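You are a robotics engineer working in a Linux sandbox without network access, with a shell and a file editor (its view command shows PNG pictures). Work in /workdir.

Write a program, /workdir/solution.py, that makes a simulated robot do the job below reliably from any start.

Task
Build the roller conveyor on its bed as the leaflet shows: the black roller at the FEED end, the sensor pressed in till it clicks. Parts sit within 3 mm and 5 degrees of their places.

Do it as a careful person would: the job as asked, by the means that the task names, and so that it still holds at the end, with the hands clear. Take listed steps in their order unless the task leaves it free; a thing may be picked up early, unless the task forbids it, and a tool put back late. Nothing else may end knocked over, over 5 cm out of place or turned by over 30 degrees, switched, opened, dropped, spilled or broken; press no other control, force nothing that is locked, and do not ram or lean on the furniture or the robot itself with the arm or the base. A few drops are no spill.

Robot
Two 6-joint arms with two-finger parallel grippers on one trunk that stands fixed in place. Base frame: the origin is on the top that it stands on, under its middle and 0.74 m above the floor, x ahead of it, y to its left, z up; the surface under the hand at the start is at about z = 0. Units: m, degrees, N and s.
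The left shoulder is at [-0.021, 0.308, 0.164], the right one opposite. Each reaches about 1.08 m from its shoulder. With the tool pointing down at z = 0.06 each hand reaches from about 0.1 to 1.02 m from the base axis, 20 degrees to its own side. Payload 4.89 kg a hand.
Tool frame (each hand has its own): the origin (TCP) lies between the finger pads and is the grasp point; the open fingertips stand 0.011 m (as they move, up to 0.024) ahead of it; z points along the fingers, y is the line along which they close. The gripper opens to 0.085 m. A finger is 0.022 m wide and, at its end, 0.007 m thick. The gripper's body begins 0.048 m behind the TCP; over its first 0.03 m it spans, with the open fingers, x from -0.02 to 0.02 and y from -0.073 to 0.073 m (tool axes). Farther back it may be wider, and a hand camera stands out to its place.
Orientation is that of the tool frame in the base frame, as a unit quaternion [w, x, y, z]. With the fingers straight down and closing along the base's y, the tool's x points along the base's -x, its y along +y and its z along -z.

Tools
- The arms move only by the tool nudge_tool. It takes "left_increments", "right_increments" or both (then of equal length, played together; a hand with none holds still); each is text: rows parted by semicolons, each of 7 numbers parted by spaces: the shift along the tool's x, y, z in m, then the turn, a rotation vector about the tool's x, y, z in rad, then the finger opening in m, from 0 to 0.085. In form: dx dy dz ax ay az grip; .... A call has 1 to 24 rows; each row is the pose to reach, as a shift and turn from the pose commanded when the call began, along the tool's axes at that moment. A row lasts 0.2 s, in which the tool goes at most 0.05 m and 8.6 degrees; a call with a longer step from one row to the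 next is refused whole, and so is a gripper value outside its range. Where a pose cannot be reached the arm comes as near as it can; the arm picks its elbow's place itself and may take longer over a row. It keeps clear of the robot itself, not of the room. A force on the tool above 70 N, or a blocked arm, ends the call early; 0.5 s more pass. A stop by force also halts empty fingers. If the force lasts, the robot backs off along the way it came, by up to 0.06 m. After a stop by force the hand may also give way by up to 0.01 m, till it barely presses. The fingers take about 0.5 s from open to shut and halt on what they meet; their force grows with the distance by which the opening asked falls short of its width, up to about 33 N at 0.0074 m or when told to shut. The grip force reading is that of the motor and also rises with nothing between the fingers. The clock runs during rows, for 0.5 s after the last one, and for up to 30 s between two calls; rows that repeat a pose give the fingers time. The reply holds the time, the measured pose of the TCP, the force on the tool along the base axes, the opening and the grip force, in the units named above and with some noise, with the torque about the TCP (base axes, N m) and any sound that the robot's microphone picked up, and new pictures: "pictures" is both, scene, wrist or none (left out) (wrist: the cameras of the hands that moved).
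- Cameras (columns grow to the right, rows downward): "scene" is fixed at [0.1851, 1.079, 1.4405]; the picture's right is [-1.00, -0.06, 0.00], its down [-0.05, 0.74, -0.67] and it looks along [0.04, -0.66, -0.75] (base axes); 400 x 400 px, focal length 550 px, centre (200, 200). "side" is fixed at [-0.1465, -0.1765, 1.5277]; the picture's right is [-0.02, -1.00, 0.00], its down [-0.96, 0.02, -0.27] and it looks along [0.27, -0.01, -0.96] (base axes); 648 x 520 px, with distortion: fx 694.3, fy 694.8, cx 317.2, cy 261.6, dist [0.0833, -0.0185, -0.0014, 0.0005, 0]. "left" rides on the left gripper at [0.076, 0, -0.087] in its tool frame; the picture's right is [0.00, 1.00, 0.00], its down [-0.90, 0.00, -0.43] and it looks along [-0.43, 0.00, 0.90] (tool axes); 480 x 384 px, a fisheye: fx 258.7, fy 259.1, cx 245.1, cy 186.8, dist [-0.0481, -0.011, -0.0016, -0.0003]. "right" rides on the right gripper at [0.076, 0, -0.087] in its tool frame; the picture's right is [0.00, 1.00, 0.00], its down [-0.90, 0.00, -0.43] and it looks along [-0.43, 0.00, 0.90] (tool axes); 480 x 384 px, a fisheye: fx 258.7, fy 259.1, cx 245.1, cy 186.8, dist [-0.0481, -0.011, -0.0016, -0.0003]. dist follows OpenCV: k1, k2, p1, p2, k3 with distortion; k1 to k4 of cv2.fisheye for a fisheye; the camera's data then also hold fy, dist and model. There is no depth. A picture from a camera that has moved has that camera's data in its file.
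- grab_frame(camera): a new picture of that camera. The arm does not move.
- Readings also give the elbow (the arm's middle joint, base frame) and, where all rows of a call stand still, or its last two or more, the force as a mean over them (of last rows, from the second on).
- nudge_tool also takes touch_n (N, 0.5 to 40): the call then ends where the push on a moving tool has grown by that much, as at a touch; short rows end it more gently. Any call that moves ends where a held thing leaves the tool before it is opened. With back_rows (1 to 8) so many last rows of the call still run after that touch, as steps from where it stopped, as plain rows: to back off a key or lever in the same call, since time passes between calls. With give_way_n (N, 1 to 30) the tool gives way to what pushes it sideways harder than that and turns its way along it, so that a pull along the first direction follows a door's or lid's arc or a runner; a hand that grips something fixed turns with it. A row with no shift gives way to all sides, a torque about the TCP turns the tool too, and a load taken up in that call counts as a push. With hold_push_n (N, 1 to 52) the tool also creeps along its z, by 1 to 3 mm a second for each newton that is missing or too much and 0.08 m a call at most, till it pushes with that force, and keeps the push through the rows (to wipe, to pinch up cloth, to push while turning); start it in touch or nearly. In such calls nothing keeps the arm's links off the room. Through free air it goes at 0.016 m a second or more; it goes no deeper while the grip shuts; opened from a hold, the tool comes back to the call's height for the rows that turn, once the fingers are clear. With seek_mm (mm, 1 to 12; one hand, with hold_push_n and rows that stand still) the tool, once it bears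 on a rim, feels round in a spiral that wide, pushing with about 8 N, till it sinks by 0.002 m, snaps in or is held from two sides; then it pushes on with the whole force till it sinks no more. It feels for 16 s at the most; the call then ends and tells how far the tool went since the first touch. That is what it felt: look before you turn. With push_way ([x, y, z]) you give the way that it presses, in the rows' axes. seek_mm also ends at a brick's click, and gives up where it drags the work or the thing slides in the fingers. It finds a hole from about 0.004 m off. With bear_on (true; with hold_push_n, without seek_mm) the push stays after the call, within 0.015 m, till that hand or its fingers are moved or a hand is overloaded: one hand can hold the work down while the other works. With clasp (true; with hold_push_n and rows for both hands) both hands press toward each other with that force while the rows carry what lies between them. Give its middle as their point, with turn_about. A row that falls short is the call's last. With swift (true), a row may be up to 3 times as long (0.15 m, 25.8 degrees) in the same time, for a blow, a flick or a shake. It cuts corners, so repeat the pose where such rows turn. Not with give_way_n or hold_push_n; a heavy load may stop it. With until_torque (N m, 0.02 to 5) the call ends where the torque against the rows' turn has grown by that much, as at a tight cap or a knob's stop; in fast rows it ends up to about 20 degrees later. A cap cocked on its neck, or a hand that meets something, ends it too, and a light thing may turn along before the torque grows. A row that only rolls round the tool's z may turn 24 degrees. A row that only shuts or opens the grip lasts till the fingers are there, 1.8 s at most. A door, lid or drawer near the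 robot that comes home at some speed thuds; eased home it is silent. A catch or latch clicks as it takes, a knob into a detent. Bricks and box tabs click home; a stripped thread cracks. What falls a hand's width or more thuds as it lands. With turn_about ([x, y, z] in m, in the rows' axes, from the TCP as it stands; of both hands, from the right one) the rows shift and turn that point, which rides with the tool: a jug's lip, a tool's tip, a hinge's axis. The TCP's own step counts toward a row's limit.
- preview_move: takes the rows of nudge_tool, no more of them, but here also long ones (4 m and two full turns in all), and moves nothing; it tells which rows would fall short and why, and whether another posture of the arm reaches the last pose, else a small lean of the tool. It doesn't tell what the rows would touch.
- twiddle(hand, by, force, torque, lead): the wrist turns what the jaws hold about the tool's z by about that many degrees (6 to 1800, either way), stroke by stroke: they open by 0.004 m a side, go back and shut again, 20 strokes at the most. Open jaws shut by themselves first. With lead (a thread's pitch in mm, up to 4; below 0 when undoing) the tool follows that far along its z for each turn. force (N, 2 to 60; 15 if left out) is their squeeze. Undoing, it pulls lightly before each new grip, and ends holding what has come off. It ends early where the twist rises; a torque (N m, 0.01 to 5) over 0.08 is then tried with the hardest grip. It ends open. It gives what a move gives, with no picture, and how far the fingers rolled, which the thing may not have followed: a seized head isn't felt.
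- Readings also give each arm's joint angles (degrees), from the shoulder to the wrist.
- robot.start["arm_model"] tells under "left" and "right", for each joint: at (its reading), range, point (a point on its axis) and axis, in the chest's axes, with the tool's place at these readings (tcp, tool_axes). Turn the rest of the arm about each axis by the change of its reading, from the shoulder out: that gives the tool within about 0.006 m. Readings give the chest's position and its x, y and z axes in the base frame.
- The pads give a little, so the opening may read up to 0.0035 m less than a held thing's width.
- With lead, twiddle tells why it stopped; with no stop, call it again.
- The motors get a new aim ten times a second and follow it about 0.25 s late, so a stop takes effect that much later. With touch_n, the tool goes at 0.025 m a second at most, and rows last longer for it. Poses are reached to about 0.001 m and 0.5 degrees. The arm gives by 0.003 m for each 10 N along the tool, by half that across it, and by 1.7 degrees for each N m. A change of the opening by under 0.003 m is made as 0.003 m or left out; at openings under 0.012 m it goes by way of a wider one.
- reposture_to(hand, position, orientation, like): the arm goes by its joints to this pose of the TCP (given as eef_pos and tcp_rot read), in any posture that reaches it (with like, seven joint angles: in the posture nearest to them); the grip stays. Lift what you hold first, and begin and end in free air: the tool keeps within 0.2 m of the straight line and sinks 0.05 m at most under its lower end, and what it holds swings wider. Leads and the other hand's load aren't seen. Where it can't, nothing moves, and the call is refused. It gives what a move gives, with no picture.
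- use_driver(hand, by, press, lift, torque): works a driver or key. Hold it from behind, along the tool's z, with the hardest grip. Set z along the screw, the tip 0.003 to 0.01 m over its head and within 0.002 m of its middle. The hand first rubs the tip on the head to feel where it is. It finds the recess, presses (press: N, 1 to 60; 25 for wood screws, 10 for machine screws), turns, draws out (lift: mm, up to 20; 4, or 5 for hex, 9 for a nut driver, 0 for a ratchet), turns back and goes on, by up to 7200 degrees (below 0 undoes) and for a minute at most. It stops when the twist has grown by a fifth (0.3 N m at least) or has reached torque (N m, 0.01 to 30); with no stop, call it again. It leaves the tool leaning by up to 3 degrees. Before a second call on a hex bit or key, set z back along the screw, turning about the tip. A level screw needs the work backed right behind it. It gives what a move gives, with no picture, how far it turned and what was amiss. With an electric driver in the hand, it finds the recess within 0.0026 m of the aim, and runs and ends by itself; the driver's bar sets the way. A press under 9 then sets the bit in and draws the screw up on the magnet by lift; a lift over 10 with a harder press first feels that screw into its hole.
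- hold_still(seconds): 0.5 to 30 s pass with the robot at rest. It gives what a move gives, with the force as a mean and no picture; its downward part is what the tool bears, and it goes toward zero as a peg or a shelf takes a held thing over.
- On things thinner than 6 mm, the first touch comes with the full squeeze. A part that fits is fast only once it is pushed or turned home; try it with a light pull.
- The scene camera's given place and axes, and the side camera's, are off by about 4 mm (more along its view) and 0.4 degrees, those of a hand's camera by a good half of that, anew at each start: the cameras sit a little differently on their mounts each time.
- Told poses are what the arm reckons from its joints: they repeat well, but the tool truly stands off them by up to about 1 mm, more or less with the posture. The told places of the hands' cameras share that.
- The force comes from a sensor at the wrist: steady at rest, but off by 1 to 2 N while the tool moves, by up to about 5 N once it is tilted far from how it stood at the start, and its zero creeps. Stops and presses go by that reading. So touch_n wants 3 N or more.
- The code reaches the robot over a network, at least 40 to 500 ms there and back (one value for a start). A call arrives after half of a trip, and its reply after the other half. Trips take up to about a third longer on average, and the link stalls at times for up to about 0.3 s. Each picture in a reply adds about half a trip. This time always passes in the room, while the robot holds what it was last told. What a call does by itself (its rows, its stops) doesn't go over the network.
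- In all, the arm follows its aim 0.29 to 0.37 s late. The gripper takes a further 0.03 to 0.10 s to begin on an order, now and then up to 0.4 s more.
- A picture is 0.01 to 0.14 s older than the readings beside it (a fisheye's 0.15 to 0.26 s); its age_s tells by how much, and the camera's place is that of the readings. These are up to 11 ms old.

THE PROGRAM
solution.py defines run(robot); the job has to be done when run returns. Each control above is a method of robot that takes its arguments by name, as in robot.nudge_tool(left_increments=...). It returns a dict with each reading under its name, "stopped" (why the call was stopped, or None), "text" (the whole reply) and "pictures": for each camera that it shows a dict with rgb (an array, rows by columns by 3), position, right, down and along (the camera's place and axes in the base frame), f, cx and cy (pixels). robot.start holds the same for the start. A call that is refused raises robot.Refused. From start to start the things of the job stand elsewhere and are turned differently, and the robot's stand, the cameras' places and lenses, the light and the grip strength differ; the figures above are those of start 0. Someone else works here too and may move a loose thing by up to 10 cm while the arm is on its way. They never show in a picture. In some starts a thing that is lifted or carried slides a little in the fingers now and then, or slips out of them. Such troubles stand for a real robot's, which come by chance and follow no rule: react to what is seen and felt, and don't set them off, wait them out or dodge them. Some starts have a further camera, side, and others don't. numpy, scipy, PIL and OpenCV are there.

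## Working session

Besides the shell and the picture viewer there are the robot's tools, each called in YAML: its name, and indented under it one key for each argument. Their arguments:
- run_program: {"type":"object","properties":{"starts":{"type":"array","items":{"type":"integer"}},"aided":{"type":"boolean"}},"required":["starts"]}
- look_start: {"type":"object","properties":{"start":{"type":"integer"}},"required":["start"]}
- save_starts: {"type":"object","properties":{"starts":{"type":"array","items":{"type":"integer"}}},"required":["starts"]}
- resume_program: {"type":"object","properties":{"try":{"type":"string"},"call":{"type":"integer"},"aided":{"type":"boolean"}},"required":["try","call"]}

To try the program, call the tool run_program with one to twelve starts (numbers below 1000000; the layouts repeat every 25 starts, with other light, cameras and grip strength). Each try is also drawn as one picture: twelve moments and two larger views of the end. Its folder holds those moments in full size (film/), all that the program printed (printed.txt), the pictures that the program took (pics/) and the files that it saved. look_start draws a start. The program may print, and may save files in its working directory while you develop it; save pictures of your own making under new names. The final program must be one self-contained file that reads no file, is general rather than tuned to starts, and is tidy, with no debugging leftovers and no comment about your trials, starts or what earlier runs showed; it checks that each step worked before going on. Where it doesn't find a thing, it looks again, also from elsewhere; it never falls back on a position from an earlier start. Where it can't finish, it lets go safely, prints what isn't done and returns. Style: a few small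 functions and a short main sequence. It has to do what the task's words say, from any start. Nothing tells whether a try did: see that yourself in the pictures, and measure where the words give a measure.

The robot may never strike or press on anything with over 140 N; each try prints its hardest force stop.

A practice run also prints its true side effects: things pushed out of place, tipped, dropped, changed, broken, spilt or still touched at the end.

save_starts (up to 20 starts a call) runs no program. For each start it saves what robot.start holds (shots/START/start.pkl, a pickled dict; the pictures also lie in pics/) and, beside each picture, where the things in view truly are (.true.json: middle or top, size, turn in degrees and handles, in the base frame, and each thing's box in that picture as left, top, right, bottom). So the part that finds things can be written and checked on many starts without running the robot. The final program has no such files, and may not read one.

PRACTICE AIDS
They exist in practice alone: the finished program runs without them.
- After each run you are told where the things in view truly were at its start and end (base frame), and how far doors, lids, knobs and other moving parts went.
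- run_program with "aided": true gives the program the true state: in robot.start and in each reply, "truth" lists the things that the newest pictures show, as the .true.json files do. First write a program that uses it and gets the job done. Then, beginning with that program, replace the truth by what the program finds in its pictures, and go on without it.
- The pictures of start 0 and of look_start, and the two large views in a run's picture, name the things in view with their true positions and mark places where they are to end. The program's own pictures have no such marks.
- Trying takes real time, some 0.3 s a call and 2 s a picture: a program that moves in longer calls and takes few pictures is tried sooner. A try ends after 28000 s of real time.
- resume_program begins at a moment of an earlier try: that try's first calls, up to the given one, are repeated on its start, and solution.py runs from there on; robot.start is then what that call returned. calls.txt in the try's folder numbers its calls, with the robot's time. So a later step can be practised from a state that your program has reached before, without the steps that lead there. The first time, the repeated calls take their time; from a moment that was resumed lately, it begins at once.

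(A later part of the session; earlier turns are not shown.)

View /workdir/dev/v.png

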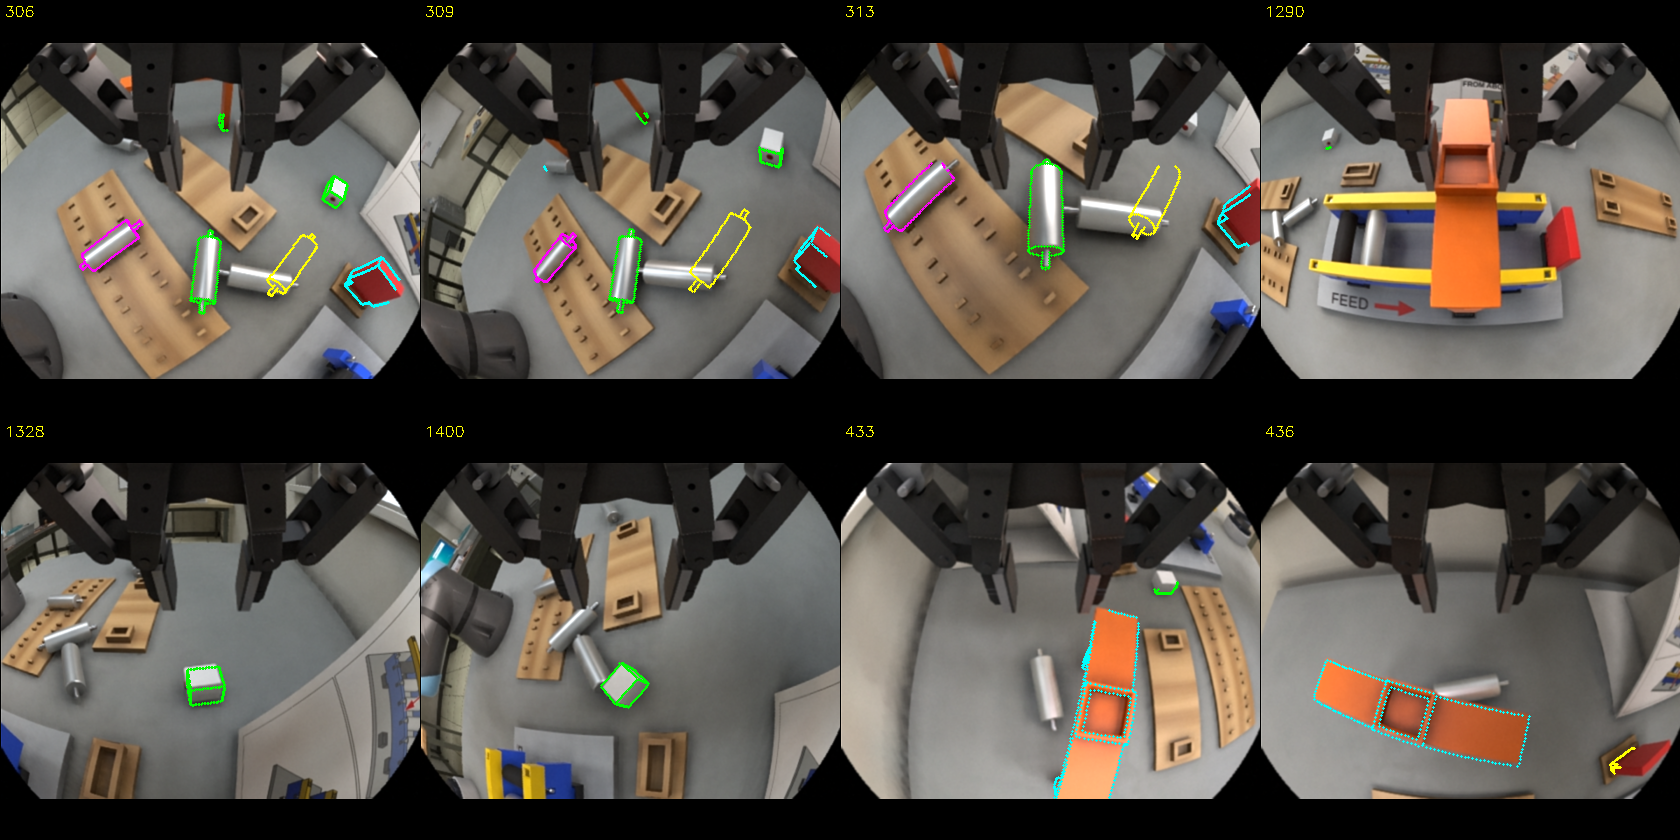

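```bash
cd /workdir && wc -l src/*.py && ls dev runs | head -100 && cat src/j_job.py
```

```text
  211 src/a_geometry.py
  193 src/b_parts.py
  135 src/c_arm.py
  230 src/d_motion.py
  336 src/e_vision.py
  186 src/f_cell.py
  174 src/g_plan.py
  121 src/h_find.py
  249 src/i_hands.py
  144 src/j_job.py
 1979 total
dev:
__pycache__
base.py
brief.py
build.py
calR13.npy
calls.py
ch.py
chaos.json
chaos.py
data.py
e1.py
e2.py
e3.py
e4.py
m1.png
m2.png
m2.py
m3.png
m3.py
m4.py
m5.py
m6.py
m7.py
m8.py
m_bed.py
meas.py
mkstates.py
mock.py
mont.py
past.py
pics.py
prev.py
rec.py
replay.py
resume.py
shots.py
show_survey.py
sub.py
t1.py
t10.py
t11.py
t12.py
t13.py
t14.py
t15.py
t16.py
t17.py
t18.py
t19.py
t2.py
t20.py
t21.py
t22.py
t23.py
t24.py
t25.py
t26.py
t27.py
t28.py
t29.py
t3.py
t30.py
t31.py
t32.py
t33.py
t34.py
t35.py
t36.py
t4.py
t40.py
t41.py
t42.py
t43.py
t44.py
t45.py
t46.py
t47.py
t5.py
t6.py
t7.py
t8.py
t9.py
truth.py
v.png
v2.png
view.py
wrapper.py

runs:
003_start13
004_start13
005_start13
006_start13
007_start13
008_start0
008_start21
008_start3
009_start0
009_start1
from i_hands import *


# ---------------------------------------------------------------- the job

ATTEMPTS = 16


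@dataclass
class Step:
    """A part and its seat: a place on the bed, or on the parts that some earlier steps set."""
    kind: Kind
    place: np.ndarray
    on: tuple = ()

    def seat(self, cell):
        drifts = [cell.placed[index].middle - Thing(STEPS[index].kind, cell.bed.pose @ STEPS[index].place).middle
                  for index in self.on]
        return shift(*np.mean(drifts or [np.zeros(3)], axis=0)) @ cell.bed.pose @ self.place


STEPS = ([Step(FRAME, shift(0, y, 0.012)) for y in (0.04, -0.04)]
         + [Step(BLACK_ROLLER if x == NOTCHES[0] else SILVER_ROLLER, shift(x * MM, 0, 0.051) @ turn("z", 90), (0, 1))
            for x in NOTCHES]
         + [Step(RAIL, shift(0, y, 0.062), (index,)) for index, y in enumerate((0.04, -0.04))]
         + [Step(END_STOP, shift(0.145, 0, 0.012)), Step(ARCH, shift(0.04, 0, 0.012)),
            Step(SENSOR, shift(0.04, 0, 0.135), (11,))])


def deliver(cell, step, transfer):
    seat_load(cell, step, transfer.arm, transfer.twin)
    let_go(transfer.arm, transfer.release)
    check_seated(cell, step, transfer.arm, transfer.twin)


def has_landed(cell, step, part):
    """Whether a part lies in its seat already, as after a slip just above it."""
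    for twin in step.kind.twins:
        seated = Thing(step.kind, step.seat(cell) @ twin)
        if seated.solids.distance(apply(part.pose, step.kind.core)).max() < 0.001:
            cell.loose.remove(part)
            cell.settle(seated)
            return True
    return False


def install(cell, step):
    """One attempt to bring a part to its seat: directly, or turned over by way of the other hand or the table."""
    for part in loose_parts(cell, step.kind):
        seat = step.seat(cell)
        if has_landed(cell, step, part):
            return None
        for transfer in ways(cell, part, seat, cell.tried):
            if fetch(cell, part, transfer):
                return deliver(cell, step, transfer)
        if step.kind in (FRAME, RAIL):
            for give, take, pose in handovers(cell, part, seat):
                log("  handover", np.round(pose[:3, 3], 2), np.round(take.grasp[:3, 3], 3))  # dev
                if fetch(cell, part, give):
                    hand_over(cell, give, take, pose)
                    return deliver(cell, step, take)
        else:
            for transfer, pose in stopovers(cell, part, seat):
                log("  stopover", np.round(pose[:3, 3], 2), round(pose[2, 2], 1))  # dev
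                if fetch(cell, part, transfer):
                    put_down(cell, transfer.arm, [(pose @ inverse(transfer.arm.load.pose), 0)])
                    cell.tried.clear()
                    raise Setback(f"the {step.kind.name} had to be set down, to be taken anew")
    cell.tried, cell.refuted = [], Solids()
    raise Setback(f"no {step.kind.name} can be taken to its seat")


def dropped(cell, part):
    """The part where it would land if it fell straight down."""
    obstacles = cell.obstacles()
    while not sunk_in(obstacles, part):
        part.pose = shift(z=-0.004) @ part.pose
    return part


def recover(cell):
    """Empties the hands after a setback; a part that fell will be looked for under the hand."""
    for arm in cell.arms:
        try:
            if arm.load and not arm.lost_load:
                moves = [spot - apply(arm.pose, arm.load.middle) for spot in cell.free_spots(arm.load)]
                put_down(cell, arm, arm.origin + [(shift(*move) @ arm.pose, 0) for move in moves])
        except Setback as setback:
            print(f"Setback: {setback}.")
        if arm.lost_load:
            cell.loose.insert(0, dropped(cell, Thing(arm.load.kind, arm.pose @ arm.load.pose)))
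            cell.fallen.add(arm.load.kind)
            cell.tried.clear()
            let_go(arm, arm.held + 0.012)


def persist(cell, action, *arguments):
    """Tries an action again after each setback, a few times."""
    cell.tried, cell.refuted = [], Solids()
    for attempt in range(ATTEMPTS):
        try:
            return action(cell, *arguments)
        except Setback as setback:
            print(f"Setback: {setback}.")
            recover(cell)
            if attempt == ATTEMPTS - 1 or any(arm.load for arm in cell.arms):
                raise


def misplaced(cell):
    """The names of the parts that a last look does not show in their seats."""
    doubtful = list(cell.placed)
    for x in -0.08, 0.08, 0:
        if doubtful:
            views = cell.look_at(apply(cell.bed.pose, (x, 0, 0.05)), distance=0.22)
            realign(cell, views)
            doubtful = [part for part in doubtful if not is_at(cell, part, views)]
    return [part.kind.name for part in doubtful]


def stand_clear(cell):
    """Puts down whatever is still held, and takes both hands away from the work."""
    for action, *arguments in (recover,), *((Cell.park, arm) for arm in cell.arms):
        try:
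            action(cell, *arguments)
        except (Setback, cell.robot.Refused) as trouble:
            print(f"While standing clear: {trouble}.")


def run(robot):
    cell = Cell(robot)
    try:
        cell.explore()
        log([(t.kind.name, np.round(t.middle, 3).tolist(), round(float(t.support), 2)) for t in cell.loose])  # dev
        for step in STEPS:
            log(step.kind.name)  # dev
            persist(cell, install, step)
        persist(cell, press_home, cell.placed[-1])
        wrong = misplaced(cell)
        print(f"Not seen in place: {', '.join(wrong)}." if wrong else "The conveyor is built and the sensor has clicked.")
    except (Setback, robot.Refused) as trouble:
        left = [step.kind.name for step in STEPS[len(cell.placed):]] + ["the sensor's click"]
        print(f"Stopped: {trouble}. Not done: {', '.join(left)}.")
    stand_clear(cell)
```

```bash
cd /workdir && cat src/a_geometry.py src/b_parts.py
```

```text
"""Builds the roller conveyor on its bed, in the leaflet's order.

The hand cameras find and measure every part with its 3-D model. Each part is picked, measured
again in the fingers, lowered into its seat under a force guard, released and checked.
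Lengths are in metres unless a table says millimetres; poses are 4 x 4 matrices.
"""
import bisect
import functools
import itertools
from dataclasses import dataclass, field

import cv2
import numpy as np
from scipy.spatial.transform import Rotation

MM = 0.001
UP = np.array([0.0, 0.0, 1.0])


class Setback(Exception):
    """A step did not work out; the part in hand is looked for and tried again."""


def log(*args):  # dev
    print(*[round(float(a), 4) if isinstance(a, (float, np.floating)) else a for a in args], flush=True)  # dev


def show(pose_a, pose_b):  # dev
    return np.round(offset(pose_a, pose_b) * [1000, 1000, 1000, 57.3, 57.3, 57.3], 1).tolist()  # dev


# ---------------------------------------------------------------- geometry

def shift(x=0.0, y=0.0, z=0.0):
    pose = np.eye(4)
    pose[:3, 3] = x, y, z
    return pose


def twist(vector):
    """The pose for a shift and a rotation vector."""
    pose = shift(*vector[:3])
    pose[:3, :3] = Rotation.from_rotvec(vector[3:]).as_matrix()
    return pose


def turn(axis, degrees):
    return twist(np.radians(degrees) * np.eye(6)["xyz".index(axis) + 3])


def inverse(pose):
    back = np.eye(4)
    back[:3, :3] = pose[:3, :3].T
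    back[:3, 3] = -pose[:3, :3].T @ pose[:3, 3]
    return back


def offset(start, goal):
    """Shift and rotation vector from one pose to another, in the first one's axes."""
    step = inverse(start) @ goal
    return np.r_[step[:3, 3], Rotation.from_matrix(step[:3, :3]).as_rotvec()]


def apply(pose, points):
    return np.asarray(points) @ pose[:3, :3].T + pose[:3, 3]


def unit(vectors):
    return vectors / (np.linalg.norm(vectors, axis=-1, keepdims=True) + 1e-12)


def lean(pose):
    """Degrees between a tool's fingers and straight down."""
    return np.degrees(np.arccos(np.clip(-pose[2, 2], -1, 1)))


def heading_of(pose):
    """Degrees from the base's x axis to the pose's, seen from above."""
    return np.degrees(np.arctan2(pose[1, 0], pose[0, 0]))


def pose_error(start, goal):
    """Distance in metres and angle in degrees between two poses."""
    step = offset(start, goal)
    return np.linalg.norm(step[:3]), np.degrees(np.linalg.norm(step[3:]))


class Solids:
    """A set of boxes, each with a pose, half sizes and a rounding radius added all round."""

    def __init__(self, poses=(), halves=(), radii=()):
        self.poses = np.reshape(poses, (-1, 4, 4))
        self.halves = np.reshape(halves, (-1, 3))
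        self.radii = np.reshape(radii, -1)

    def __add__(self, other):
        return Solids(np.concatenate([self.poses, other.poses]),
                      np.concatenate([self.halves, other.halves]),
                      np.concatenate([self.radii, other.radii]))

    def __iter__(self):
        return zip(self.poses, self.halves, self.radii)

    def at(self, pose):
        return Solids(pose @ self.poses, self.halves, self.radii)

    def grown(self, margin):
        return Solids(self.poses, self.halves, self.radii + margin)

    def distance(self, points):
        """Signed distance from each point to the nearest solid."""
        nearest = np.full(np.shape(points)[:-1], 1.0)
        for solid in self:
            nearest = np.minimum(nearest, box_distance(points, *solid))
        return nearest

    def gap(self, clouds, room, enough=0.04):
        """For each cloud of spheres with radii room, its gap to the solids, as far as it is under enough."""
        low, high = clouds.min(1) - room.max() - enough, clouds.max(1) + room.max() + enough
        extent = np.einsum("nij,nj->ni", np.abs(self.poses[:, :3, :3]), self.halves) + self.radii[:, None]
        middles = self.poses[:, :3, 3]
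        close = np.all(((middles + extent)[:, None] > low) & ((middles - extent)[:, None] < high), axis=2)
        gaps = np.full(len(clouds), enough)
        for solid, rows in zip(self, close):
            if rows.any():
                gaps[rows] = np.minimum(gaps[rows], (box_distance(clouds[rows], *solid) - room).min(1))
        return gaps

    def above(self, height):
        """The solids whose middles are higher than that."""
        keep = self.poses[:, 2, 3] > height
        return Solids(self.poses[keep], self.halves[keep], self.radii[keep])

    def hides(self, eye, points):
        """Whether a solid stands between the eye and each point."""
        hidden = np.zeros(len(points), bool)
        rays, middles = unit(points - eye), self.poses[:, :3, 3] - eye
        bounds = np.linalg.norm(self.halves, axis=1) + self.radii * 1.8
        aimed = np.sum(middles ** 2, axis=1)[:, None] - np.maximum(middles @ rays.T, 0) ** 2 < bounds[:, None] ** 2
        for (pose, half, radius), rows in zip(self, aimed):
            if rows.any():
                start, way = (points[rows] - pose[:3, 3]) @ pose[:3, :3], (eye - points[rows]) @ pose[:3, :3] + 1e-12
                hidden[rows] |= (passes_rod(start, way, half[0], radius - 0.3 * MM) if radius > half[1:].max()
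                                 else passes_box(start, way, half + radius - 0.15 * MM))
        return hidden

    def skin(self, spacing):
        """Points on the faces of the boxes, and the rounding radius of each."""
        points, radii = [], []
        for pose, half, radius in self:
            ticks = [np.linspace(-h, h, int(np.ceil(2 * h / spacing)) + 1) for h in half]
            lattice = np.stack(np.meshgrid(*ticks), -1).reshape(-1, 3)
            lattice = lattice[np.any(np.abs(lattice) > half - 1e-9, axis=1)]
            points.append(apply(pose, lattice))
            radii.append(np.full(len(lattice), radius))
        return np.concatenate(points), np.concatenate(radii)

    def shell(self, spacing):
        """Points on the outside of the solids."""
        points = []
        for pose, half, radius in self:
            box = Solids([pose], [half + [radius / 2, radius, radius] if radius > 0 else half + radius], [0])
            local = apply(inverse(pose), box.skin(spacing)[0])
            if radius > 0:
                local[:, 1:] *= radius / np.maximum(np.hypot(*local[:, 1:].T), radius)[:, None]
            points.append(apply(pose, local))
        return np.concatenate(points)


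def box_distance(points, pose, half, radius):
    x, y, z = (np.abs(points @ pose[:3, k] - pose[:3, 3] @ pose[:3, k]) - half[k] for k in range(3))
    outside = np.sqrt(np.maximum(x, 0) ** 2 + np.maximum(y, 0) ** 2 + np.maximum(z, 0) ** 2)
    return outside + np.minimum(np.maximum(np.maximum(x, y), z), 0) - radius


def passes_box(start, way, half):
    """Whether the segments from start along way cut a box round the origin."""
    one, two = ((-half - start) / way).T, ((half - start) / way).T
    return functools.reduce(np.maximum, np.minimum(one, two), 0) < functools.reduce(np.minimum, np.maximum(one, two), 1)


def passes_rod(start, way, half_length, radius):
    """Whether the segments from start along way cut a rod that lies on the x axis."""
    square = np.sum(way[:, 1:] ** 2, axis=1)
    middle = -np.sum(start[:, 1:] * way[:, 1:], axis=1) / square
    miss = np.sum((start[:, 1:] + middle[:, None] * way[:, 1:]) ** 2, axis=1)
    half_chord = np.sqrt(np.maximum(radius ** 2 - miss, 0) / square)
    ends = (np.array([[-1], [1]]) * (half_length + radius / 2) - start[:, 0]) / way[:, 0]
    enter = np.maximum(np.maximum(middle - half_chord, ends.min(0)), 0)
    return enter < np.minimum(np.minimum(middle + half_chord, ends.max(0)), 1)


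def blocks(*spans):
    """Boxes from (x0, x1, y0, y1, z0, z1) in millimetres."""
    spans = np.sort(np.reshape(spans, (-1, 3, 2)) * MM, axis=2)
    return Solids([shift(*middle) for middle in spans.mean(2)],
                  np.diff(spans, axis=2) / 2, np.zeros(len(spans)))


def rod(start, end, radius):
    """A capsule between two points."""
    start, end = np.asarray(start, float), np.asarray(end, float)
    along = unit(end - start)
    across = unit(np.cross(along, np.eye(3)[np.argmin(np.abs(along))]))
    pose = shift(*(start + end) / 2)
    pose[:3, :3] = np.c_[along, across, np.cross(along, across)]
    return Solids([pose], [np.linalg.norm(end - start) / 2, 0, 0], [radius])


def joined(solids):
    return sum(solids, Solids())
from c_arm import *


# ---------------------------------------------------------------- the parts (tables in millimetres)

CELL = 3 * MM
HOLDER_HEIGHT = 18 * MM
GREYS = "silver", "white"


@dataclass(eq=False)
class Kind:
    """A sort of part: its shape, how it can lie, and where it can be pinched."""
    name: str
    colour: str
    solids: Solids
    rests: list         # poses in which it lies on the table, each with the height to look for it at
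    twins: list = ()    # turns after which it fits its seat just as well
    pinches: list = ()  # point between the pads, closing axis, width, depths past the point, and cost
    entry: float = 0.0  # how far it slides into its seat
    marks: Solids = None
    lookalikes: list = ()  # turns about its middle after which it looks much the same from afar

    @property
    def length(self):
        return np.ptp(self.core, axis=0).max()

    @property
    def least_share(self):
        """How much of its surface must show its colour; fixtures and grey parts are told by their edges."""
        return 0.0 if self.marks else 0.25 if self.colour in GREYS else 0.6

    def edges(self):
        """Points along the outer edges of its boxes, and the piece of edge that each stands for."""
        solids = self.solids + (self.marks or Solids())
        spacing = np.clip(solids.halves.max() / 30, 1.5 * MM, 6 * MM)
        points, ways = [np.zeros((0, 3))], [np.zeros((0, 3))]
        for (pose, half, radius), axis in itertools.product(solids, range(3)):
            count = int(max(2 * half[axis] / spacing, min(half[axis] / MM, 5)) + 0.5) * (radius == 0)
            along, one, two = np.roll(np.eye(3), -axis, axis=0)
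            line = np.outer((np.arange(count) + 0.5) / max(count, 1) * 2 - 1, along * half * 0.95)
            for a, b in itertools.product((-1, 1), repeat=2):
                edge = line + (a * one + b * two) * half
                filled = sum(solids.distance(apply(pose, edge + (c * one + d * two) * 0.2 * MM)) < 0
                             for c, d in itertools.product((-1, 1), repeat=2))
                points.append(apply(pose, edge[filled == 1]))
                ways.append(np.tile(pose[:3, axis] * 2 * half[axis] / max(count, 1), (len(points[-1]), 1)))
        return np.concatenate(points), np.concatenate(ways)

    def outline(self, eye):
        """Its edges, together with the contours of its round bodies as seen from an eye."""
        lines = [self.edges]
        for pose, half, radius in self.solids:
            if radius:
                points, ways = rod_contour(apply(inverse(pose), eye), half[0] + radius / 2, radius)
                lines.append((apply(pose, points), ways @ pose[:3, :3].T))
        return [np.concatenate(column) for column in zip(*lines)]

    def core(self):
        """Points just under its surface."""
        points = self.solids.grown(-1.5 * MM).shell(np.clip(self.solids.halves.max() / 15, 3 * MM, 8 * MM))
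        return points[self.solids.distance(points) < -MM]

    def section(self, pose, height):
        """A template of its cut at a height: positive on the part, negative in a band round it."""
        points = level_grid(np.linalg.norm(apply(pose, self.core)[:, :2], axis=1).max() + 0.015, height)
        distance = self.solids.at(pose).distance(points)
        inside = np.clip(0.5 - distance / CELL, 0, 1)
        band = (distance > 1.5 * MM) & (distance < 11 * MM)
        return np.float32(inside / inside.sum() - band / band.sum())

    def grasps(self):
        """Each way to hold it: a cost, the tool's pose in the part's axes, the width and the depth."""
        headings = {"x": turn("z", 90), "y": np.eye(4), "z": turn("x", 90)}
        return [(cost + 0.25 * rank, shift(*np.multiply(point, MM)) @ headings[axis] @ turn("y", angle) @ flip
                 @ shift(z=depth * MM - fingertip(width * MM)), width * MM, depth * MM)
                for point, axis, width, depths, cost in self.pinches for rank, depth in enumerate(depths)
                for angle in range(0, 360, 15) for flip in HALF_TURN]

    def templates(self):
        """For each way to lie: the pose, and a template for each of some heights."""
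        return [(pose, {height * MM: self.section(pose, height * MM)}) for pose, height in self.rests]


def level_grid(reach, height):
    """A square of points round the z axis, rows along y and columns along x."""
    size = int(reach / CELL)
    y, x = np.mgrid[-size:size + 1, -size:size + 1] * CELL
    return np.stack([x, y, np.full_like(x, height)], -1)


def rod_contour(eye, half_length, radius):
    """The two sides and the two rims of a cylinder on the x axis, in pieces of 2 mm."""
    facing = np.arctan2(eye[2], eye[1])
    spread = np.arccos(min(radius / np.hypot(*eye[1:]), 1))
    stations = np.arange(MM - half_length, half_length, 2 * MM)
    rim = np.arange(0, 2 * np.pi, 2 * MM / radius)
    angles = np.r_[np.repeat([facing - spread, facing + spread], len(stations)), rim, rim]
    x = np.r_[stations, stations, np.repeat([-half_length, half_length], len(rim))]
    ways = np.c_[0 * x, -np.sin(angles), np.cos(angles)]
    ways[:2 * len(stations)] = 1, 0, 0
    return np.c_[x, radius * np.cos(angles), radius * np.sin(angles)], ways * 2 * MM


def socket(x, y, half_x, half_y, low, high, wall):
    """Four walls round a hole."""
    return blocks(*[span for s in (-1, 1) for span in (
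        (x + s * half_x, x + s * (half_x - wall), y - half_y, y + half_y, low, high),
        (x - half_x + wall, x + half_x - wall, y + s * half_y, y + s * (half_y - wall), low, high))])


def cylinder(half_length, radius):
    """A capsule along x that stands for a cylinder: half of each round end counts toward its length."""
    return Solids([np.eye(4)], [(half_length - radius / 2) * MM, 0, 0], [radius * MM])


def lying(axis, degrees, lift):
    return shift(z=lift * MM) @ turn(axis, degrees)


NOTCHES = (-100, -60, -20, 20, 60, 100)
HALF_TURN = [np.eye(4), turn("z", 180)]
SOCKETS = (joined(socket(x, y, 14, 9, 12, 24, 3) for x in (-90, 90) for y in (-40, 40))
           + joined(socket(40, y, 13, 9, 12, 24, 3) for y in (-68, 68)) + socket(145, 0, 11, 24, 12, 24, 3))
BED = Kind("bed", "black", SOCKETS, [(np.eye(4), 20)], marks=blocks((-160, 160, -85, 85, 0, 12)))

TEETH = list(itertools.pairwise((-131.5, *NOTCHES, 131.5)))
FRAME = Kind(
    "side frame", "blue",
    blocks((-128, 128, -5, 5, 14, 36), (-100, -80, -5, 5, 0, 14), (80, 100, -5, 5, 0, 14),
           *[(a + 3.5, b - 3.5, -5, 5, 36, 47) for a, b in TEETH],
           *[(max(a + 5.5, -128) - 2 * (a < -130), b - 5.5 + 2 * (b > 130), -5, 5, 47, 50) for a, b in TEETH],
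           (-120.5, -115.5, -2.5, 2.5, 50, 62), (115.5, 120.5, -2.5, 2.5, 50, 62)),
    rests=[(shift(z=8 * MM), 42), (lying("x", 90, 5), 8)], twins=HALF_TURN, entry=12 * MM,
    pinches=[((x, 0, 36), "y", 10, (24, 14, 6), abs(x) / 30) for x in (0, -40, 40, -80, 80)]
    + [((x, 0, 32), "z", 36, (3, 1), 0) for x in (-60, 60)])

ROLLER_SHAPE = cylinder(32.8, 12) + cylinder(44.7, 2.5)
BLACK_ROLLER, SILVER_ROLLER = (Kind(
    f"{colour} roller", colour, ROLLER_SHAPE, rests=[(shift(z=15 * MM), 15)], twins=HALF_TURN, entry=13 * MM,
    pinches=[((0, 0, 0), "y", 24, (9, 6, 3, 0), 0)] + [((x, 0, 0), "y", 24, (5, 1), 1) for x in (-14, 14)])
    for colour in ("black", "silver"))

RAIL = Kind(
    "guide rail", "yellow",
    blocks((-112, 112, -6, 6, 0, 16)) + joined(socket(x, 0, 8, 6, 0, 16, 2.75) for x in (-118, 118)),
    rests=[(np.eye(4), 13), (lying("x", 90, 6), 10)], twins=HALF_TURN, entry=12 * MM,
    pinches=[((x, 0, 8), "y", 12, (5, 2, -1), abs(x) / 30) for x in (0, -40, 40, -80, 80)]
    + [((x, 0, 8), "z", 16, (4, 1), abs(x) / 60) for x in (-60, 60, -90, 90)],
    lookalikes=[turn("x", 90)])

END_STOP = Kind(
    "end stop", "red", blocks((-6, 6, -28, 28, 16, 72), (-6, 6, -20, 20, 0, 16)),
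    rests=[(shift(z=8 * MM), 70), (lying("x", 90, 28), 54), (lying("y", 90, 6), 10)],
    twins=HALF_TURN, entry=12 * MM,
    pinches=[((0, 0, 58), "x", 12, (20, 12, 6), 0), ((0, 0, 36), "z", 72, (4, 2), 3)]
    + [((0, 0, z), "y", 56, (4, 2), 2) for z in (48, 58)])

ARCH = Kind(
    "sensor arch", "orange",
    blocks((-9, 9, -73, -63, 0, 100), (-9, 9, 63, 73, 0, 100), (-16, 16, -73, 73, 100, 108))
    + socket(0, 0, 16, 16, 108, 116, 3.5),
    rests=[(shift(z=2 * MM), 107), (lying("y", 90, 14), 18)], twins=HALF_TURN, entry=12 * MM,
    pinches=[((0, 0, 108), "x", 32, (10, 5), 0)] + [((0, y, 104), "x", 32, (9,), 1) for y in (-40, 40)]
    + [((0, y, z), "y", 10, (8, 4), 2) for y in (-68, 68) for z in (60, 72, 82)])

SENSOR = Kind(
    "sensor", "white", blocks((-12, 12, -12, 12, -15, 15)),
    rests=[(lying("y", 90, 12), 21)], twins=[turn("z", angle) for angle in (0, 90, 180, 270)], entry=8 * MM,
    pinches=[((0, 0, z), axis, 24, (8, 4, 0), (z - 2) / 20) for z in (2, 5.5, 8) for axis in "xy"],
    lookalikes=[turn("x", 90), turn("y", 90)])

SHEET = turn("x", 62)
PRINTS = blocks((35, 165, 10, 82, -4, 4), (-150, -50, 28, 72, -4, 4), (-185, -120, 112, 145, -4, 4),
                (-98, -48, 112, 150, -4, 4), (15, 80, 112, 145, -4, 4), (102, 175, 98, 118, -4, 4)).at(SHEET)
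LEAFLET = Kind("leaflet", "ink", blocks((-210, 210, 0, 300, -3, 0)).at(SHEET), [],
               marks=blocks((35, 165, 10, 82, 0, 0.5)).at(SHEET))


def leaflet_templates():
    """The pictures on the lower part of the sheet, and the paper between them."""
    grids = [level_grid(0.24, height * MM) for height in (6, 20, 35, 50, 65, 80, 95, 110, 125, 145)]
    sheet = np.array([np.abs(LEAFLET.solids.distance(points)) < CELL for points in grids])
    ink = sheet & np.array([PRINTS.distance(points) < 0 for points in grids])
    weights = np.float32(ink / ink.sum() - (sheet & ~ink) / (sheet & ~ink).sum())
    return [(np.eye(4), {points[0, 0, 2]: template for points, template in zip(grids, weights)})]


LEAFLET.templates = leaflet_templates()
```

```bash
cd /workdir && cat src/c_arm.py src/d_motion.py
```

```text
from a_geometry import *


# ---------------------------------------------------------------- the arms

UPPER_ARM, FOREARM, SIDE_STEP, WRIST, HAND = 0.425, 0.392, 0.134, 0.1, 0.242
WIDE_OPEN = 0.085
MAST = (rod((-0.005, 0, 0.1), (-0.18, 0, 0.78), 0.03) + rod((0, 0, 0), (0, 0, 0.06), 0.05)
        + blocks((-90, 85, -35, 35, 45, 90), (-260, -50, -110, 110, 780, 960)))
# A posture is: heading, shoulder, elbow, the tool's pitch and side tilt, and its roll.
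POSTURE_RANGE = np.radians([[-160, -90, 14, -100, -72, -166], [160, 105, 158, 100, 72, 166]])
LINK_RADII = np.array([0.06, 0.06, 0.05, 0.06, 0.038, 0.04, 0.04, 0.04])
LINK_BEADS = (3, 4, 14, 6, 14, 5, 5, 6)


def fingertip(opening):
    """How far the fingertips stand ahead of the TCP."""
    swing = 0.0376 - (WIDE_OPEN - opening) / 2
    return np.sqrt(0.05715 ** 2 - swing ** 2) - 0.0325


def finger_solids(opening):
    face, tip = opening / 2 / MM, fingertip(opening) / MM
    return blocks(*[span for s in (-1, 1) for span in (
        (-11, 11, s * face, s * (face + 7), tip - 38, tip),
        (-8, 8, s * (face + 7), s * (face + 13.5), tip - 38, tip - 6))])


def hand_solids(opening):
    """The gripper behind its fingers: linkage, palm, the camera and the box opposite it."""
    face, tip = opening / 2 / MM, fingertip(opening) / MM
    spans = [span for s in (-1, 1) for span in (
        (-19.5, 19.5, s * face, s * (face + 16), -48, tip - 38),
        (-15, 15, s * (face + 16), s * (face + 38), -48, tip - 42),
        (-15, 15, s * 42, s * max(66, face + 34), -92, -34))]
    return blocks(*spans, (-20, 20, -42, 42, -98, -48), (-56, -31, -17, 17, -120, -81),
                  (37, 98, -15, 15, -126, -98), (62, 98, -15, 15, -98, -81))


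@functools.cache
def hand_points(opening):
    """Points on the gripper, and the room that each needs."""
    fingers = finger_solids(opening).skin(0.0075)[0]
    body = hand_solids(opening).skin(0.022)[0]
    return np.r_[fingers, body], np.r_[np.zeros(len(fingers)), np.full(len(body), 0.004)]


class Linkage:
    """Kinematics and outline of one arm, kept to its elbow-up, wrist-out postures."""

    def __init__(self, shoulder):
        self.shoulder = np.array(shoulder)
        self.mirror = np.sign(shoulder[1])
        self.foot = rod(self.shoulder * [1, 1, 0], self.shoulder * [1, 1, 0.2], 0.076)

    def forward(self, postures):
        """Tool poses, and the two ends of each link's capsule."""
        heading, lift, bend, pitch, tilt, roll = np.atleast_2d(postures).T[..., None]
        out = np.cos(heading) * [1, 0, 0] + np.sin(heading) * [0, 1, 0]
        side = self.mirror * np.cross(out, UP)
        upper = np.sin(lift) * out + np.cos(lift) * UP
        fore = np.sin(lift + bend) * out + np.cos(lift + bend) * UP
        ahead = np.cos(pitch) * out - np.sin(pitch) * UP
        z = np.cos(tilt) * self.mirror * np.cross(ahead, side) + np.sin(tilt) * side
        x = -np.cos(roll) * ahead + np.sin(roll) * np.cross(z, ahead)
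        root = self.shoulder + 0 * out
        elbow = root + UPPER_ARM * upper
        wrist = elbow + FOREARM * fore
        knuckle = wrist + SIDE_STEP * side
        hub = knuckle + WRIST * ahead
        tools = np.tile(np.eye(4), (len(z), 1, 1))
        tools[:, :3] = np.stack([x, np.cross(z, x), z, hub + HAND * z], -1)
        links = np.array([
            (root - 0.1 * UP, root + 0.02 * UP),
            (root + 0.038 * side, root + 0.158 * side),
            (root + 0.138 * side, root + 0.138 * side + 0.4 * upper),
            (elbow - 0.012 * side, elbow + 0.147 * side),
            (elbow + 0.007 * side, wrist + 0.007 * side),
            (wrist - 0.013 * side, knuckle - 0.007 * side),
            (knuckle - 0.01 * ahead, hub + 0.01 * ahead),
            (hub - 0.02 * z, hub + 0.12 * z)])
        return tools, links

    def tool(self, posture):
        return self.forward(posture)[0][0]

    def solve(self, tool, strict=True):
        """The posture that puts the tool at a pose; if strict, None where it is out of range."""
        x, z = tool[:3, 0], tool[:3, 2]
        hub = tool[:3, 3] - HAND * z - self.shoulder
        radius = np.hypot(*hub[:2])
        if strict and radius < SIDE_STEP + 0.015:
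            return None
        heading = np.arctan2(hub[1], hub[0]) + self.mirror * np.arcsin(min(SIDE_STEP / radius, 1))
        out = np.array([np.cos(heading), np.sin(heading), 0])
        pitch = np.arctan2(-z @ out, -z[2])
        ahead = np.cos(pitch) * out - np.sin(pitch) * UP
        wrist = hub - WRIST * ahead
        reach, height = wrist @ out, wrist[2]
        cosine = (reach ** 2 + height ** 2 - UPPER_ARM ** 2 - FOREARM ** 2) / (2 * UPPER_ARM * FOREARM)
        bend = np.arccos(np.clip(cosine, -1, 1))
        lift = np.arctan2(reach, height) - np.arctan2(FOREARM * np.sin(bend),
                                                      UPPER_ARM + FOREARM * np.cos(bend))
        tilt = np.arcsin(np.clip(self.mirror * z @ np.cross(out, UP), -1, 1))
        roll = np.arctan2(x @ np.cross(z, ahead), -x @ ahead)
        posture = np.array([heading, lift, bend, pitch, tilt, roll])
        within = np.all((POSTURE_RANGE[0] < posture) & (posture < POSTURE_RANGE[1]))
        return posture if within or not strict else None

    def solids(self, posture, opening):
        tools, links = self.forward(posture)
        return (joined(rod(*ends[:, 0], radius) for ends, radius in zip(links, LINK_RADII))
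                + self.foot + (hand_solids(opening) + finger_solids(opening)).at(tools[0]))

    def self_gap(self, links, beads, hand, room):
        """For each posture, the gap from the wrist and hand to the rest of the arm, and to where its shoulder flips."""
        first = sum(LINK_BEADS[:5])
        points = np.concatenate([beads[:, first:], hand], axis=1)
        room = np.r_[np.repeat(LINK_RADII, LINK_BEADS)[first:], room]
        out = self.mirror * np.cross(UP, unit(links[1, 1] - links[1, 0]))
        reach = np.sum((links[-1, 0] - self.shoulder) * out, axis=1)
        gap = np.minimum((self.foot.distance(points) - room).min(1), reach - 0.05)
        for index in (0, 1, 2, 4):
            skip = sum(LINK_BEADS[5:7]) if index == 4 else 0
            start, end = links[index][:, :, None]
            way, rest = end - start, points[:, skip:] - start
            share = np.clip(np.sum(rest * way, -1) / np.sum(way * way, -1), 0, 1)
            distance = np.linalg.norm(rest - share[..., None] * way, axis=-1)
            gap = np.minimum(gap, (distance - room[skip:]).min(1) - LINK_RADII[index])
        return gap


def link_beads(links):
    """Sphere centres strung along the links, for each posture."""
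    return np.concatenate([np.linspace(*ends, count, axis=1) for ends, count in zip(links, LINK_BEADS)], axis=1)
from c_arm import *


LINK_FLOOR = 0.04   # the links stay this high, clear of the parts' holders
ARM_MARGIN = 0.016  # the robot keeps its arms this much farther apart than it keeps an arm from itself


class Slipped(Setback):
    """The part left the fingers."""


def between(start, goal, count):
    """Poses along the straight way from one pose to another, without the first."""
    step = offset(start, goal)
    return [start @ twist(step * k / count) for k in range(1, count + 1)]


def densify(waypoints):
    """Postures along straight joint moves through the waypoints."""
    legs = [np.linspace(a, b, int(np.abs((b - a) * [1.6, 1.6, 1.2, 0.8, 0.8, 0.4]).max() / 0.035) + 2)[1:]
            for a, b in itertools.pairwise(waypoints)]
    return np.concatenate([waypoints[:1], *legs])


def rows_along(tools, stride=0.04):
    """Poses along a path, spaced for the robot's rows and eased at both ends."""
    errors = np.array([pose_error(a, b) for a, b in itertools.pairwise(tools)])
    clock = np.r_[0, np.cumsum(np.maximum(errors[:, 0] / stride, errors[:, 1] / 7.5) + 1e-6)]
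    pace = np.ones(int(np.ceil(clock[-1])) + 2)
    pace[[0, -1]] = 0.5
    rows = []
    for time in np.cumsum(pace) / pace.sum() * clock[-1]:
        k = min(np.searchsorted(clock, time), len(clock) - 1) - 1
        share = (time - clock[k]) / (clock[k + 1] - clock[k])
        rows.append(tools[k] @ twist(offset(tools[k], tools[k + 1]) * share))
    return rows


class Arm(Linkage):
    """One arm: its readings, its moves and its camera."""

    def __init__(self, robot, side):
        super().__init__(np.add(robot.start["arm_model"][side]["point"][0], robot.start["chest position"]))
        self.robot, self.side = robot, side
        self.other = None
        self.grip = WIDE_OPEN
        self.load, self.held, self.origin = None, 0.0, []
        self.unsure, self.parked = False, None
        self.sounds = []
        self.camera_error = np.eye(4)
        self.white = np.median(robot.start["pictures"][side]["rgb"][40:200, 120:360], axis=(0, 1)) * 1.2
        self.read(robot.start)
        self.mount = inverse(self.pose) @ told_pose(robot.start["pictures"][side])

    def read(self, reply):
        w, x, y, z = reply[self.side + "_tcp_rot"]
        self.pose = shift(*reply[self.side + "_eef_pos"])
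        self.pose[:3, :3] = Rotation.from_quat([x, y, z, w]).as_matrix()
        self.opening = reply[self.side + "_grip_width"]
        self.force = np.array(reply[self.side + "_ft_force"])
        self.torque = np.array(reply[self.side + "_wrist_torque"])
        self.sounds += [line for line in reply["text"].split("\n") if line.startswith("heard")]

    @property
    def posture(self):
        return self.solve(self.pose, strict=False)

    @property
    def lost_load(self):
        return self.load is not None and self.opening < self.held - 0.004

    def body(self, posture=None):
        posture = self.posture if posture is None else posture
        return self.solids(posture, self.opening)

    def rows(self, poses):
        """The poses as the robot's rows; past half a turn the rotation vectors run on without a jump."""
        steps = np.array([offset(self.pose, pose) for pose in poses])
        for last, step in itertools.pairwise(steps[:, 3:]):
            step[:] = min(step, step - 2 * np.pi * unit(step), key=lambda vector: np.linalg.norm(vector - last))
        return {self.side + "_increments": ";".join(" ".join(f"{v:.5f}" for v in (*step, self.grip)) for step in steps)}

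    def nudge(self, poses, **guards):
        """One call of the robot; tells why it stopped early, or None."""
        reply = self.robot.nudge_tool(**self.rows(poses), **guards)
        self.read(reply)
        self.other.read(reply)
        if reply["stopped"] and "as was asked" not in reply["stopped"]:  # dev
            log("    STOP", self.side, reply["stopped"][:200], self.pose[:3, 3], self.opening)  # dev
        for line in reply["text"].split("\n"):  # dev
            if "heard" in line or "leant" in line or "struck" in line or "out of reach" in line:  # dev
                log("    NOTE", line)  # dev
        for arm in self, self.other:
            if arm.lost_load:
                raise Slipped(f"the {arm.load.kind.name} slipped out of the fingers")
        return reply["stopped"]

    def follow(self, poses, **guards):
        """Runs through the poses and settles; tells why it stopped early, or None."""
        poses = [*poses, poses[-1], poses[-1]]
        size = int(np.ceil(len(poses) / np.ceil(len(poses) / 24)))
        for first in range(0, len(poses), size):
            batch = poses[first:first + size]
            stopped = self.nudge(batch, **guards)
            if stopped:
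                return stopped
            if pose_error(self.pose, batch[-1])[0] > 0.012:
                return "fell short"
            if first + size < len(poses):
                self.pose = batch[-1]
        return None

    def glide(self, goal, stride=0.025, **guards):
        """A straight move."""
        return self.follow(rows_along([self.pose, goal], stride), **guards)

    def press(self, force, **guards):
        """Bears straight down with a force."""
        return self.nudge([self.pose] * 8, hold_push_n=force, push_way=(-self.pose[2, :3]).tolist(), **guards)

        self.grip = float(np.clip(opening, 0, WIDE_OPEN))
        self.follow([self.pose] * 2)

    def objection(self, poses):
        """Asks the robot whether it would follow a path from where it stands; tells why not, or None."""
        picks = np.unique(np.linspace(0, len(poses) - 1, 24).round().astype(int))
        try:
            text = self.robot.preview_move(**self.rows([poses[k] for k in picks]))["text"]
        except self.robot.Refused as refusal:
            return str(refusal)
        if "fall short" in text:  # dev
            log("    preview:", text[:160])  # dev
        return text if "fall short" in text else None

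    def gaps(self, postures, obstacles, opening, load=None, other=None):
        """For each posture, the gaps to the robot itself, with the other arm's body if given, and to the obstacles."""
        tools, links = self.forward(postures)
        points, room = hand_points(round(opening, 3))
        if load is not None:
            extra, extra_room = load.skin(0.02)
            points, room = np.r_[points, extra], np.r_[room, extra_room]
        hand = points @ tools[:, :3, :3].transpose(0, 2, 1) + tools[:, None, :3, 3]
        beads, first = link_beads(links), LINK_BEADS[0]
        radii = np.repeat(LINK_RADII, LINK_BEADS)[first:]
        robot = MAST + (other or Solids()).grown(ARM_MARGIN)
        own, free = self.self_gap(links, beads, hand, room), (beads[:, first:, 2] - radii).min(1) - LINK_FLOOR
        for points, room in (beads[:, first:], radii), (hand, room):
            own, free = np.minimum(own, robot.gap(points, room)), np.minimum(free, obstacles.gap(points, room))
        return own, free

    def raised(self, tool, height, way):
        """The posture with the tool drawn along a way until it is at that height, or None."""
        rise = max(height - tool[2, 3], 0) / max(way[2], 0.5)
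        return self.solve(shift(*way * rise) @ tool)

    def detours(self, start, end, heights):
        """Lists of postures to pass on the way from one to another, the lowest and plainest first."""
        tools = self.forward([start, end])[0]
        if pose_error(*tools)[0] < 0.09:
            yield []
        ends = [[self.raised(tool, height, way) for height in heights for way in (UP, -tool[:3, 2])] for tool in tools]
        ends = [[posture for posture in above if posture is not None] for above in ends]
        pairs = sorted(itertools.product(*map(enumerate, ends)), key=lambda pair: pair[0][0] + pair[1][0])
        yield from ([first, last] for (_, first), (_, last) in pairs)
        yield []
        random = np.random.default_rng(0)
        for scale in (0.15, 0.4, 0.8) * 70:
            via = np.clip((start + end) / 2 + random.normal(size=6) * [1, 0.7, 1, 1, 0.7, 2] * scale, *POSTURE_RANGE)
            first, last = ([above[random.integers(len(above))]] if above and random.random() < 0.8 else []
                           for above in ends)
            yield [*first, via, *last]

    def paths(self, start, end, obstacles, opening, load, other):
        """Tool poses along clear ways between two postures; the margin asked for shrinks toward the ends."""
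        if start is None or end is None:
            return
        own, free = self.gaps([start, end], obstacles, opening, load, other)
        if own[1] < 0.003 or free[1] < 0.004:
            log("    route: goal blocked", own[1], free[1])  # dev
            return
        heights = np.array([0.18, 0.28])
        if load is not None:
            hanging = max(-(load.shell(0.1) @ tool[2, :3]).min() for tool in self.forward([start, end])[0])
            heights = np.array([0.075, 0.11, 0.15, 0.25]) + max(hanging, 0.025)
        for vias in self.detours(start, end, heights):
            path = densify([start, *vias, end])
            tools = self.forward(path)[0]
            from_ends = [np.linalg.norm(tools[:, :2, 3] - tools[k, :2, 3], axis=1) * 0.25 - 0.004 for k in (0, -1)]
            needs = [np.minimum(np.minimum(gap[0] + from_ends[0], gap[1] + from_ends[1]), 0.022) for gap in (own, free)]
            if all(np.all(gap >= need[::stride]) for stride in (5, 1) for gap, need in
                   zip(self.gaps(path[::stride], obstacles, opening, load, other), needs)):
                yield list(tools)
        log("    route: none", own, free, np.degrees(start).round(), np.degrees(end).round())  # dev

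    def route(self, goal, obstacles, then=()):
        """A clear way to a goal that the robot would follow, and on to the poses in then; or None."""
        paths = self.paths(self.posture, self.solve(goal), obstacles, self.opening,
                           self.load and self.load.solids, self.other.body())
        for tools in itertools.islice(paths, 5):
            objection = self.objection([*rows_along(tools, 0.1), *then])
            if objection is None:
                return tools
            if "no clear posture" in objection:
                break
        return None

    def travel(self, goal, obstacles, then=()):
        """Goes to a pose round the obstacles; tells whether there was a way."""
        tools = self.route(goal, obstacles, then)
        if tools is None:
            return False
        stopped = self.follow(rows_along([self.pose, *tools[1:]], 0.028 if self.load else 0.04))
        if stopped:
            raise Setback(f"the {self.side} arm stopped on its way: {stopped}")
        return True

    def aimed(self, eye, target, heading=0.0):
        """The tool pose that puts the camera at eye, facing a target, the fingers toward a heading."""
        along = unit(np.subtract(target, eye))
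        right = unit(np.cross(turn("z", heading)[:3, 0], along))
        camera = shift(*eye)
        camera[:3, :3] = np.c_[right, np.cross(along, right), along]
        return camera @ inverse(self.mount)


def told_pose(picture):
    pose = shift(*picture["position"])
    pose[:3, :3] = Rotation.from_matrix(np.c_[picture["right"], picture["down"], picture["along"]]).as_matrix()
    return pose
```

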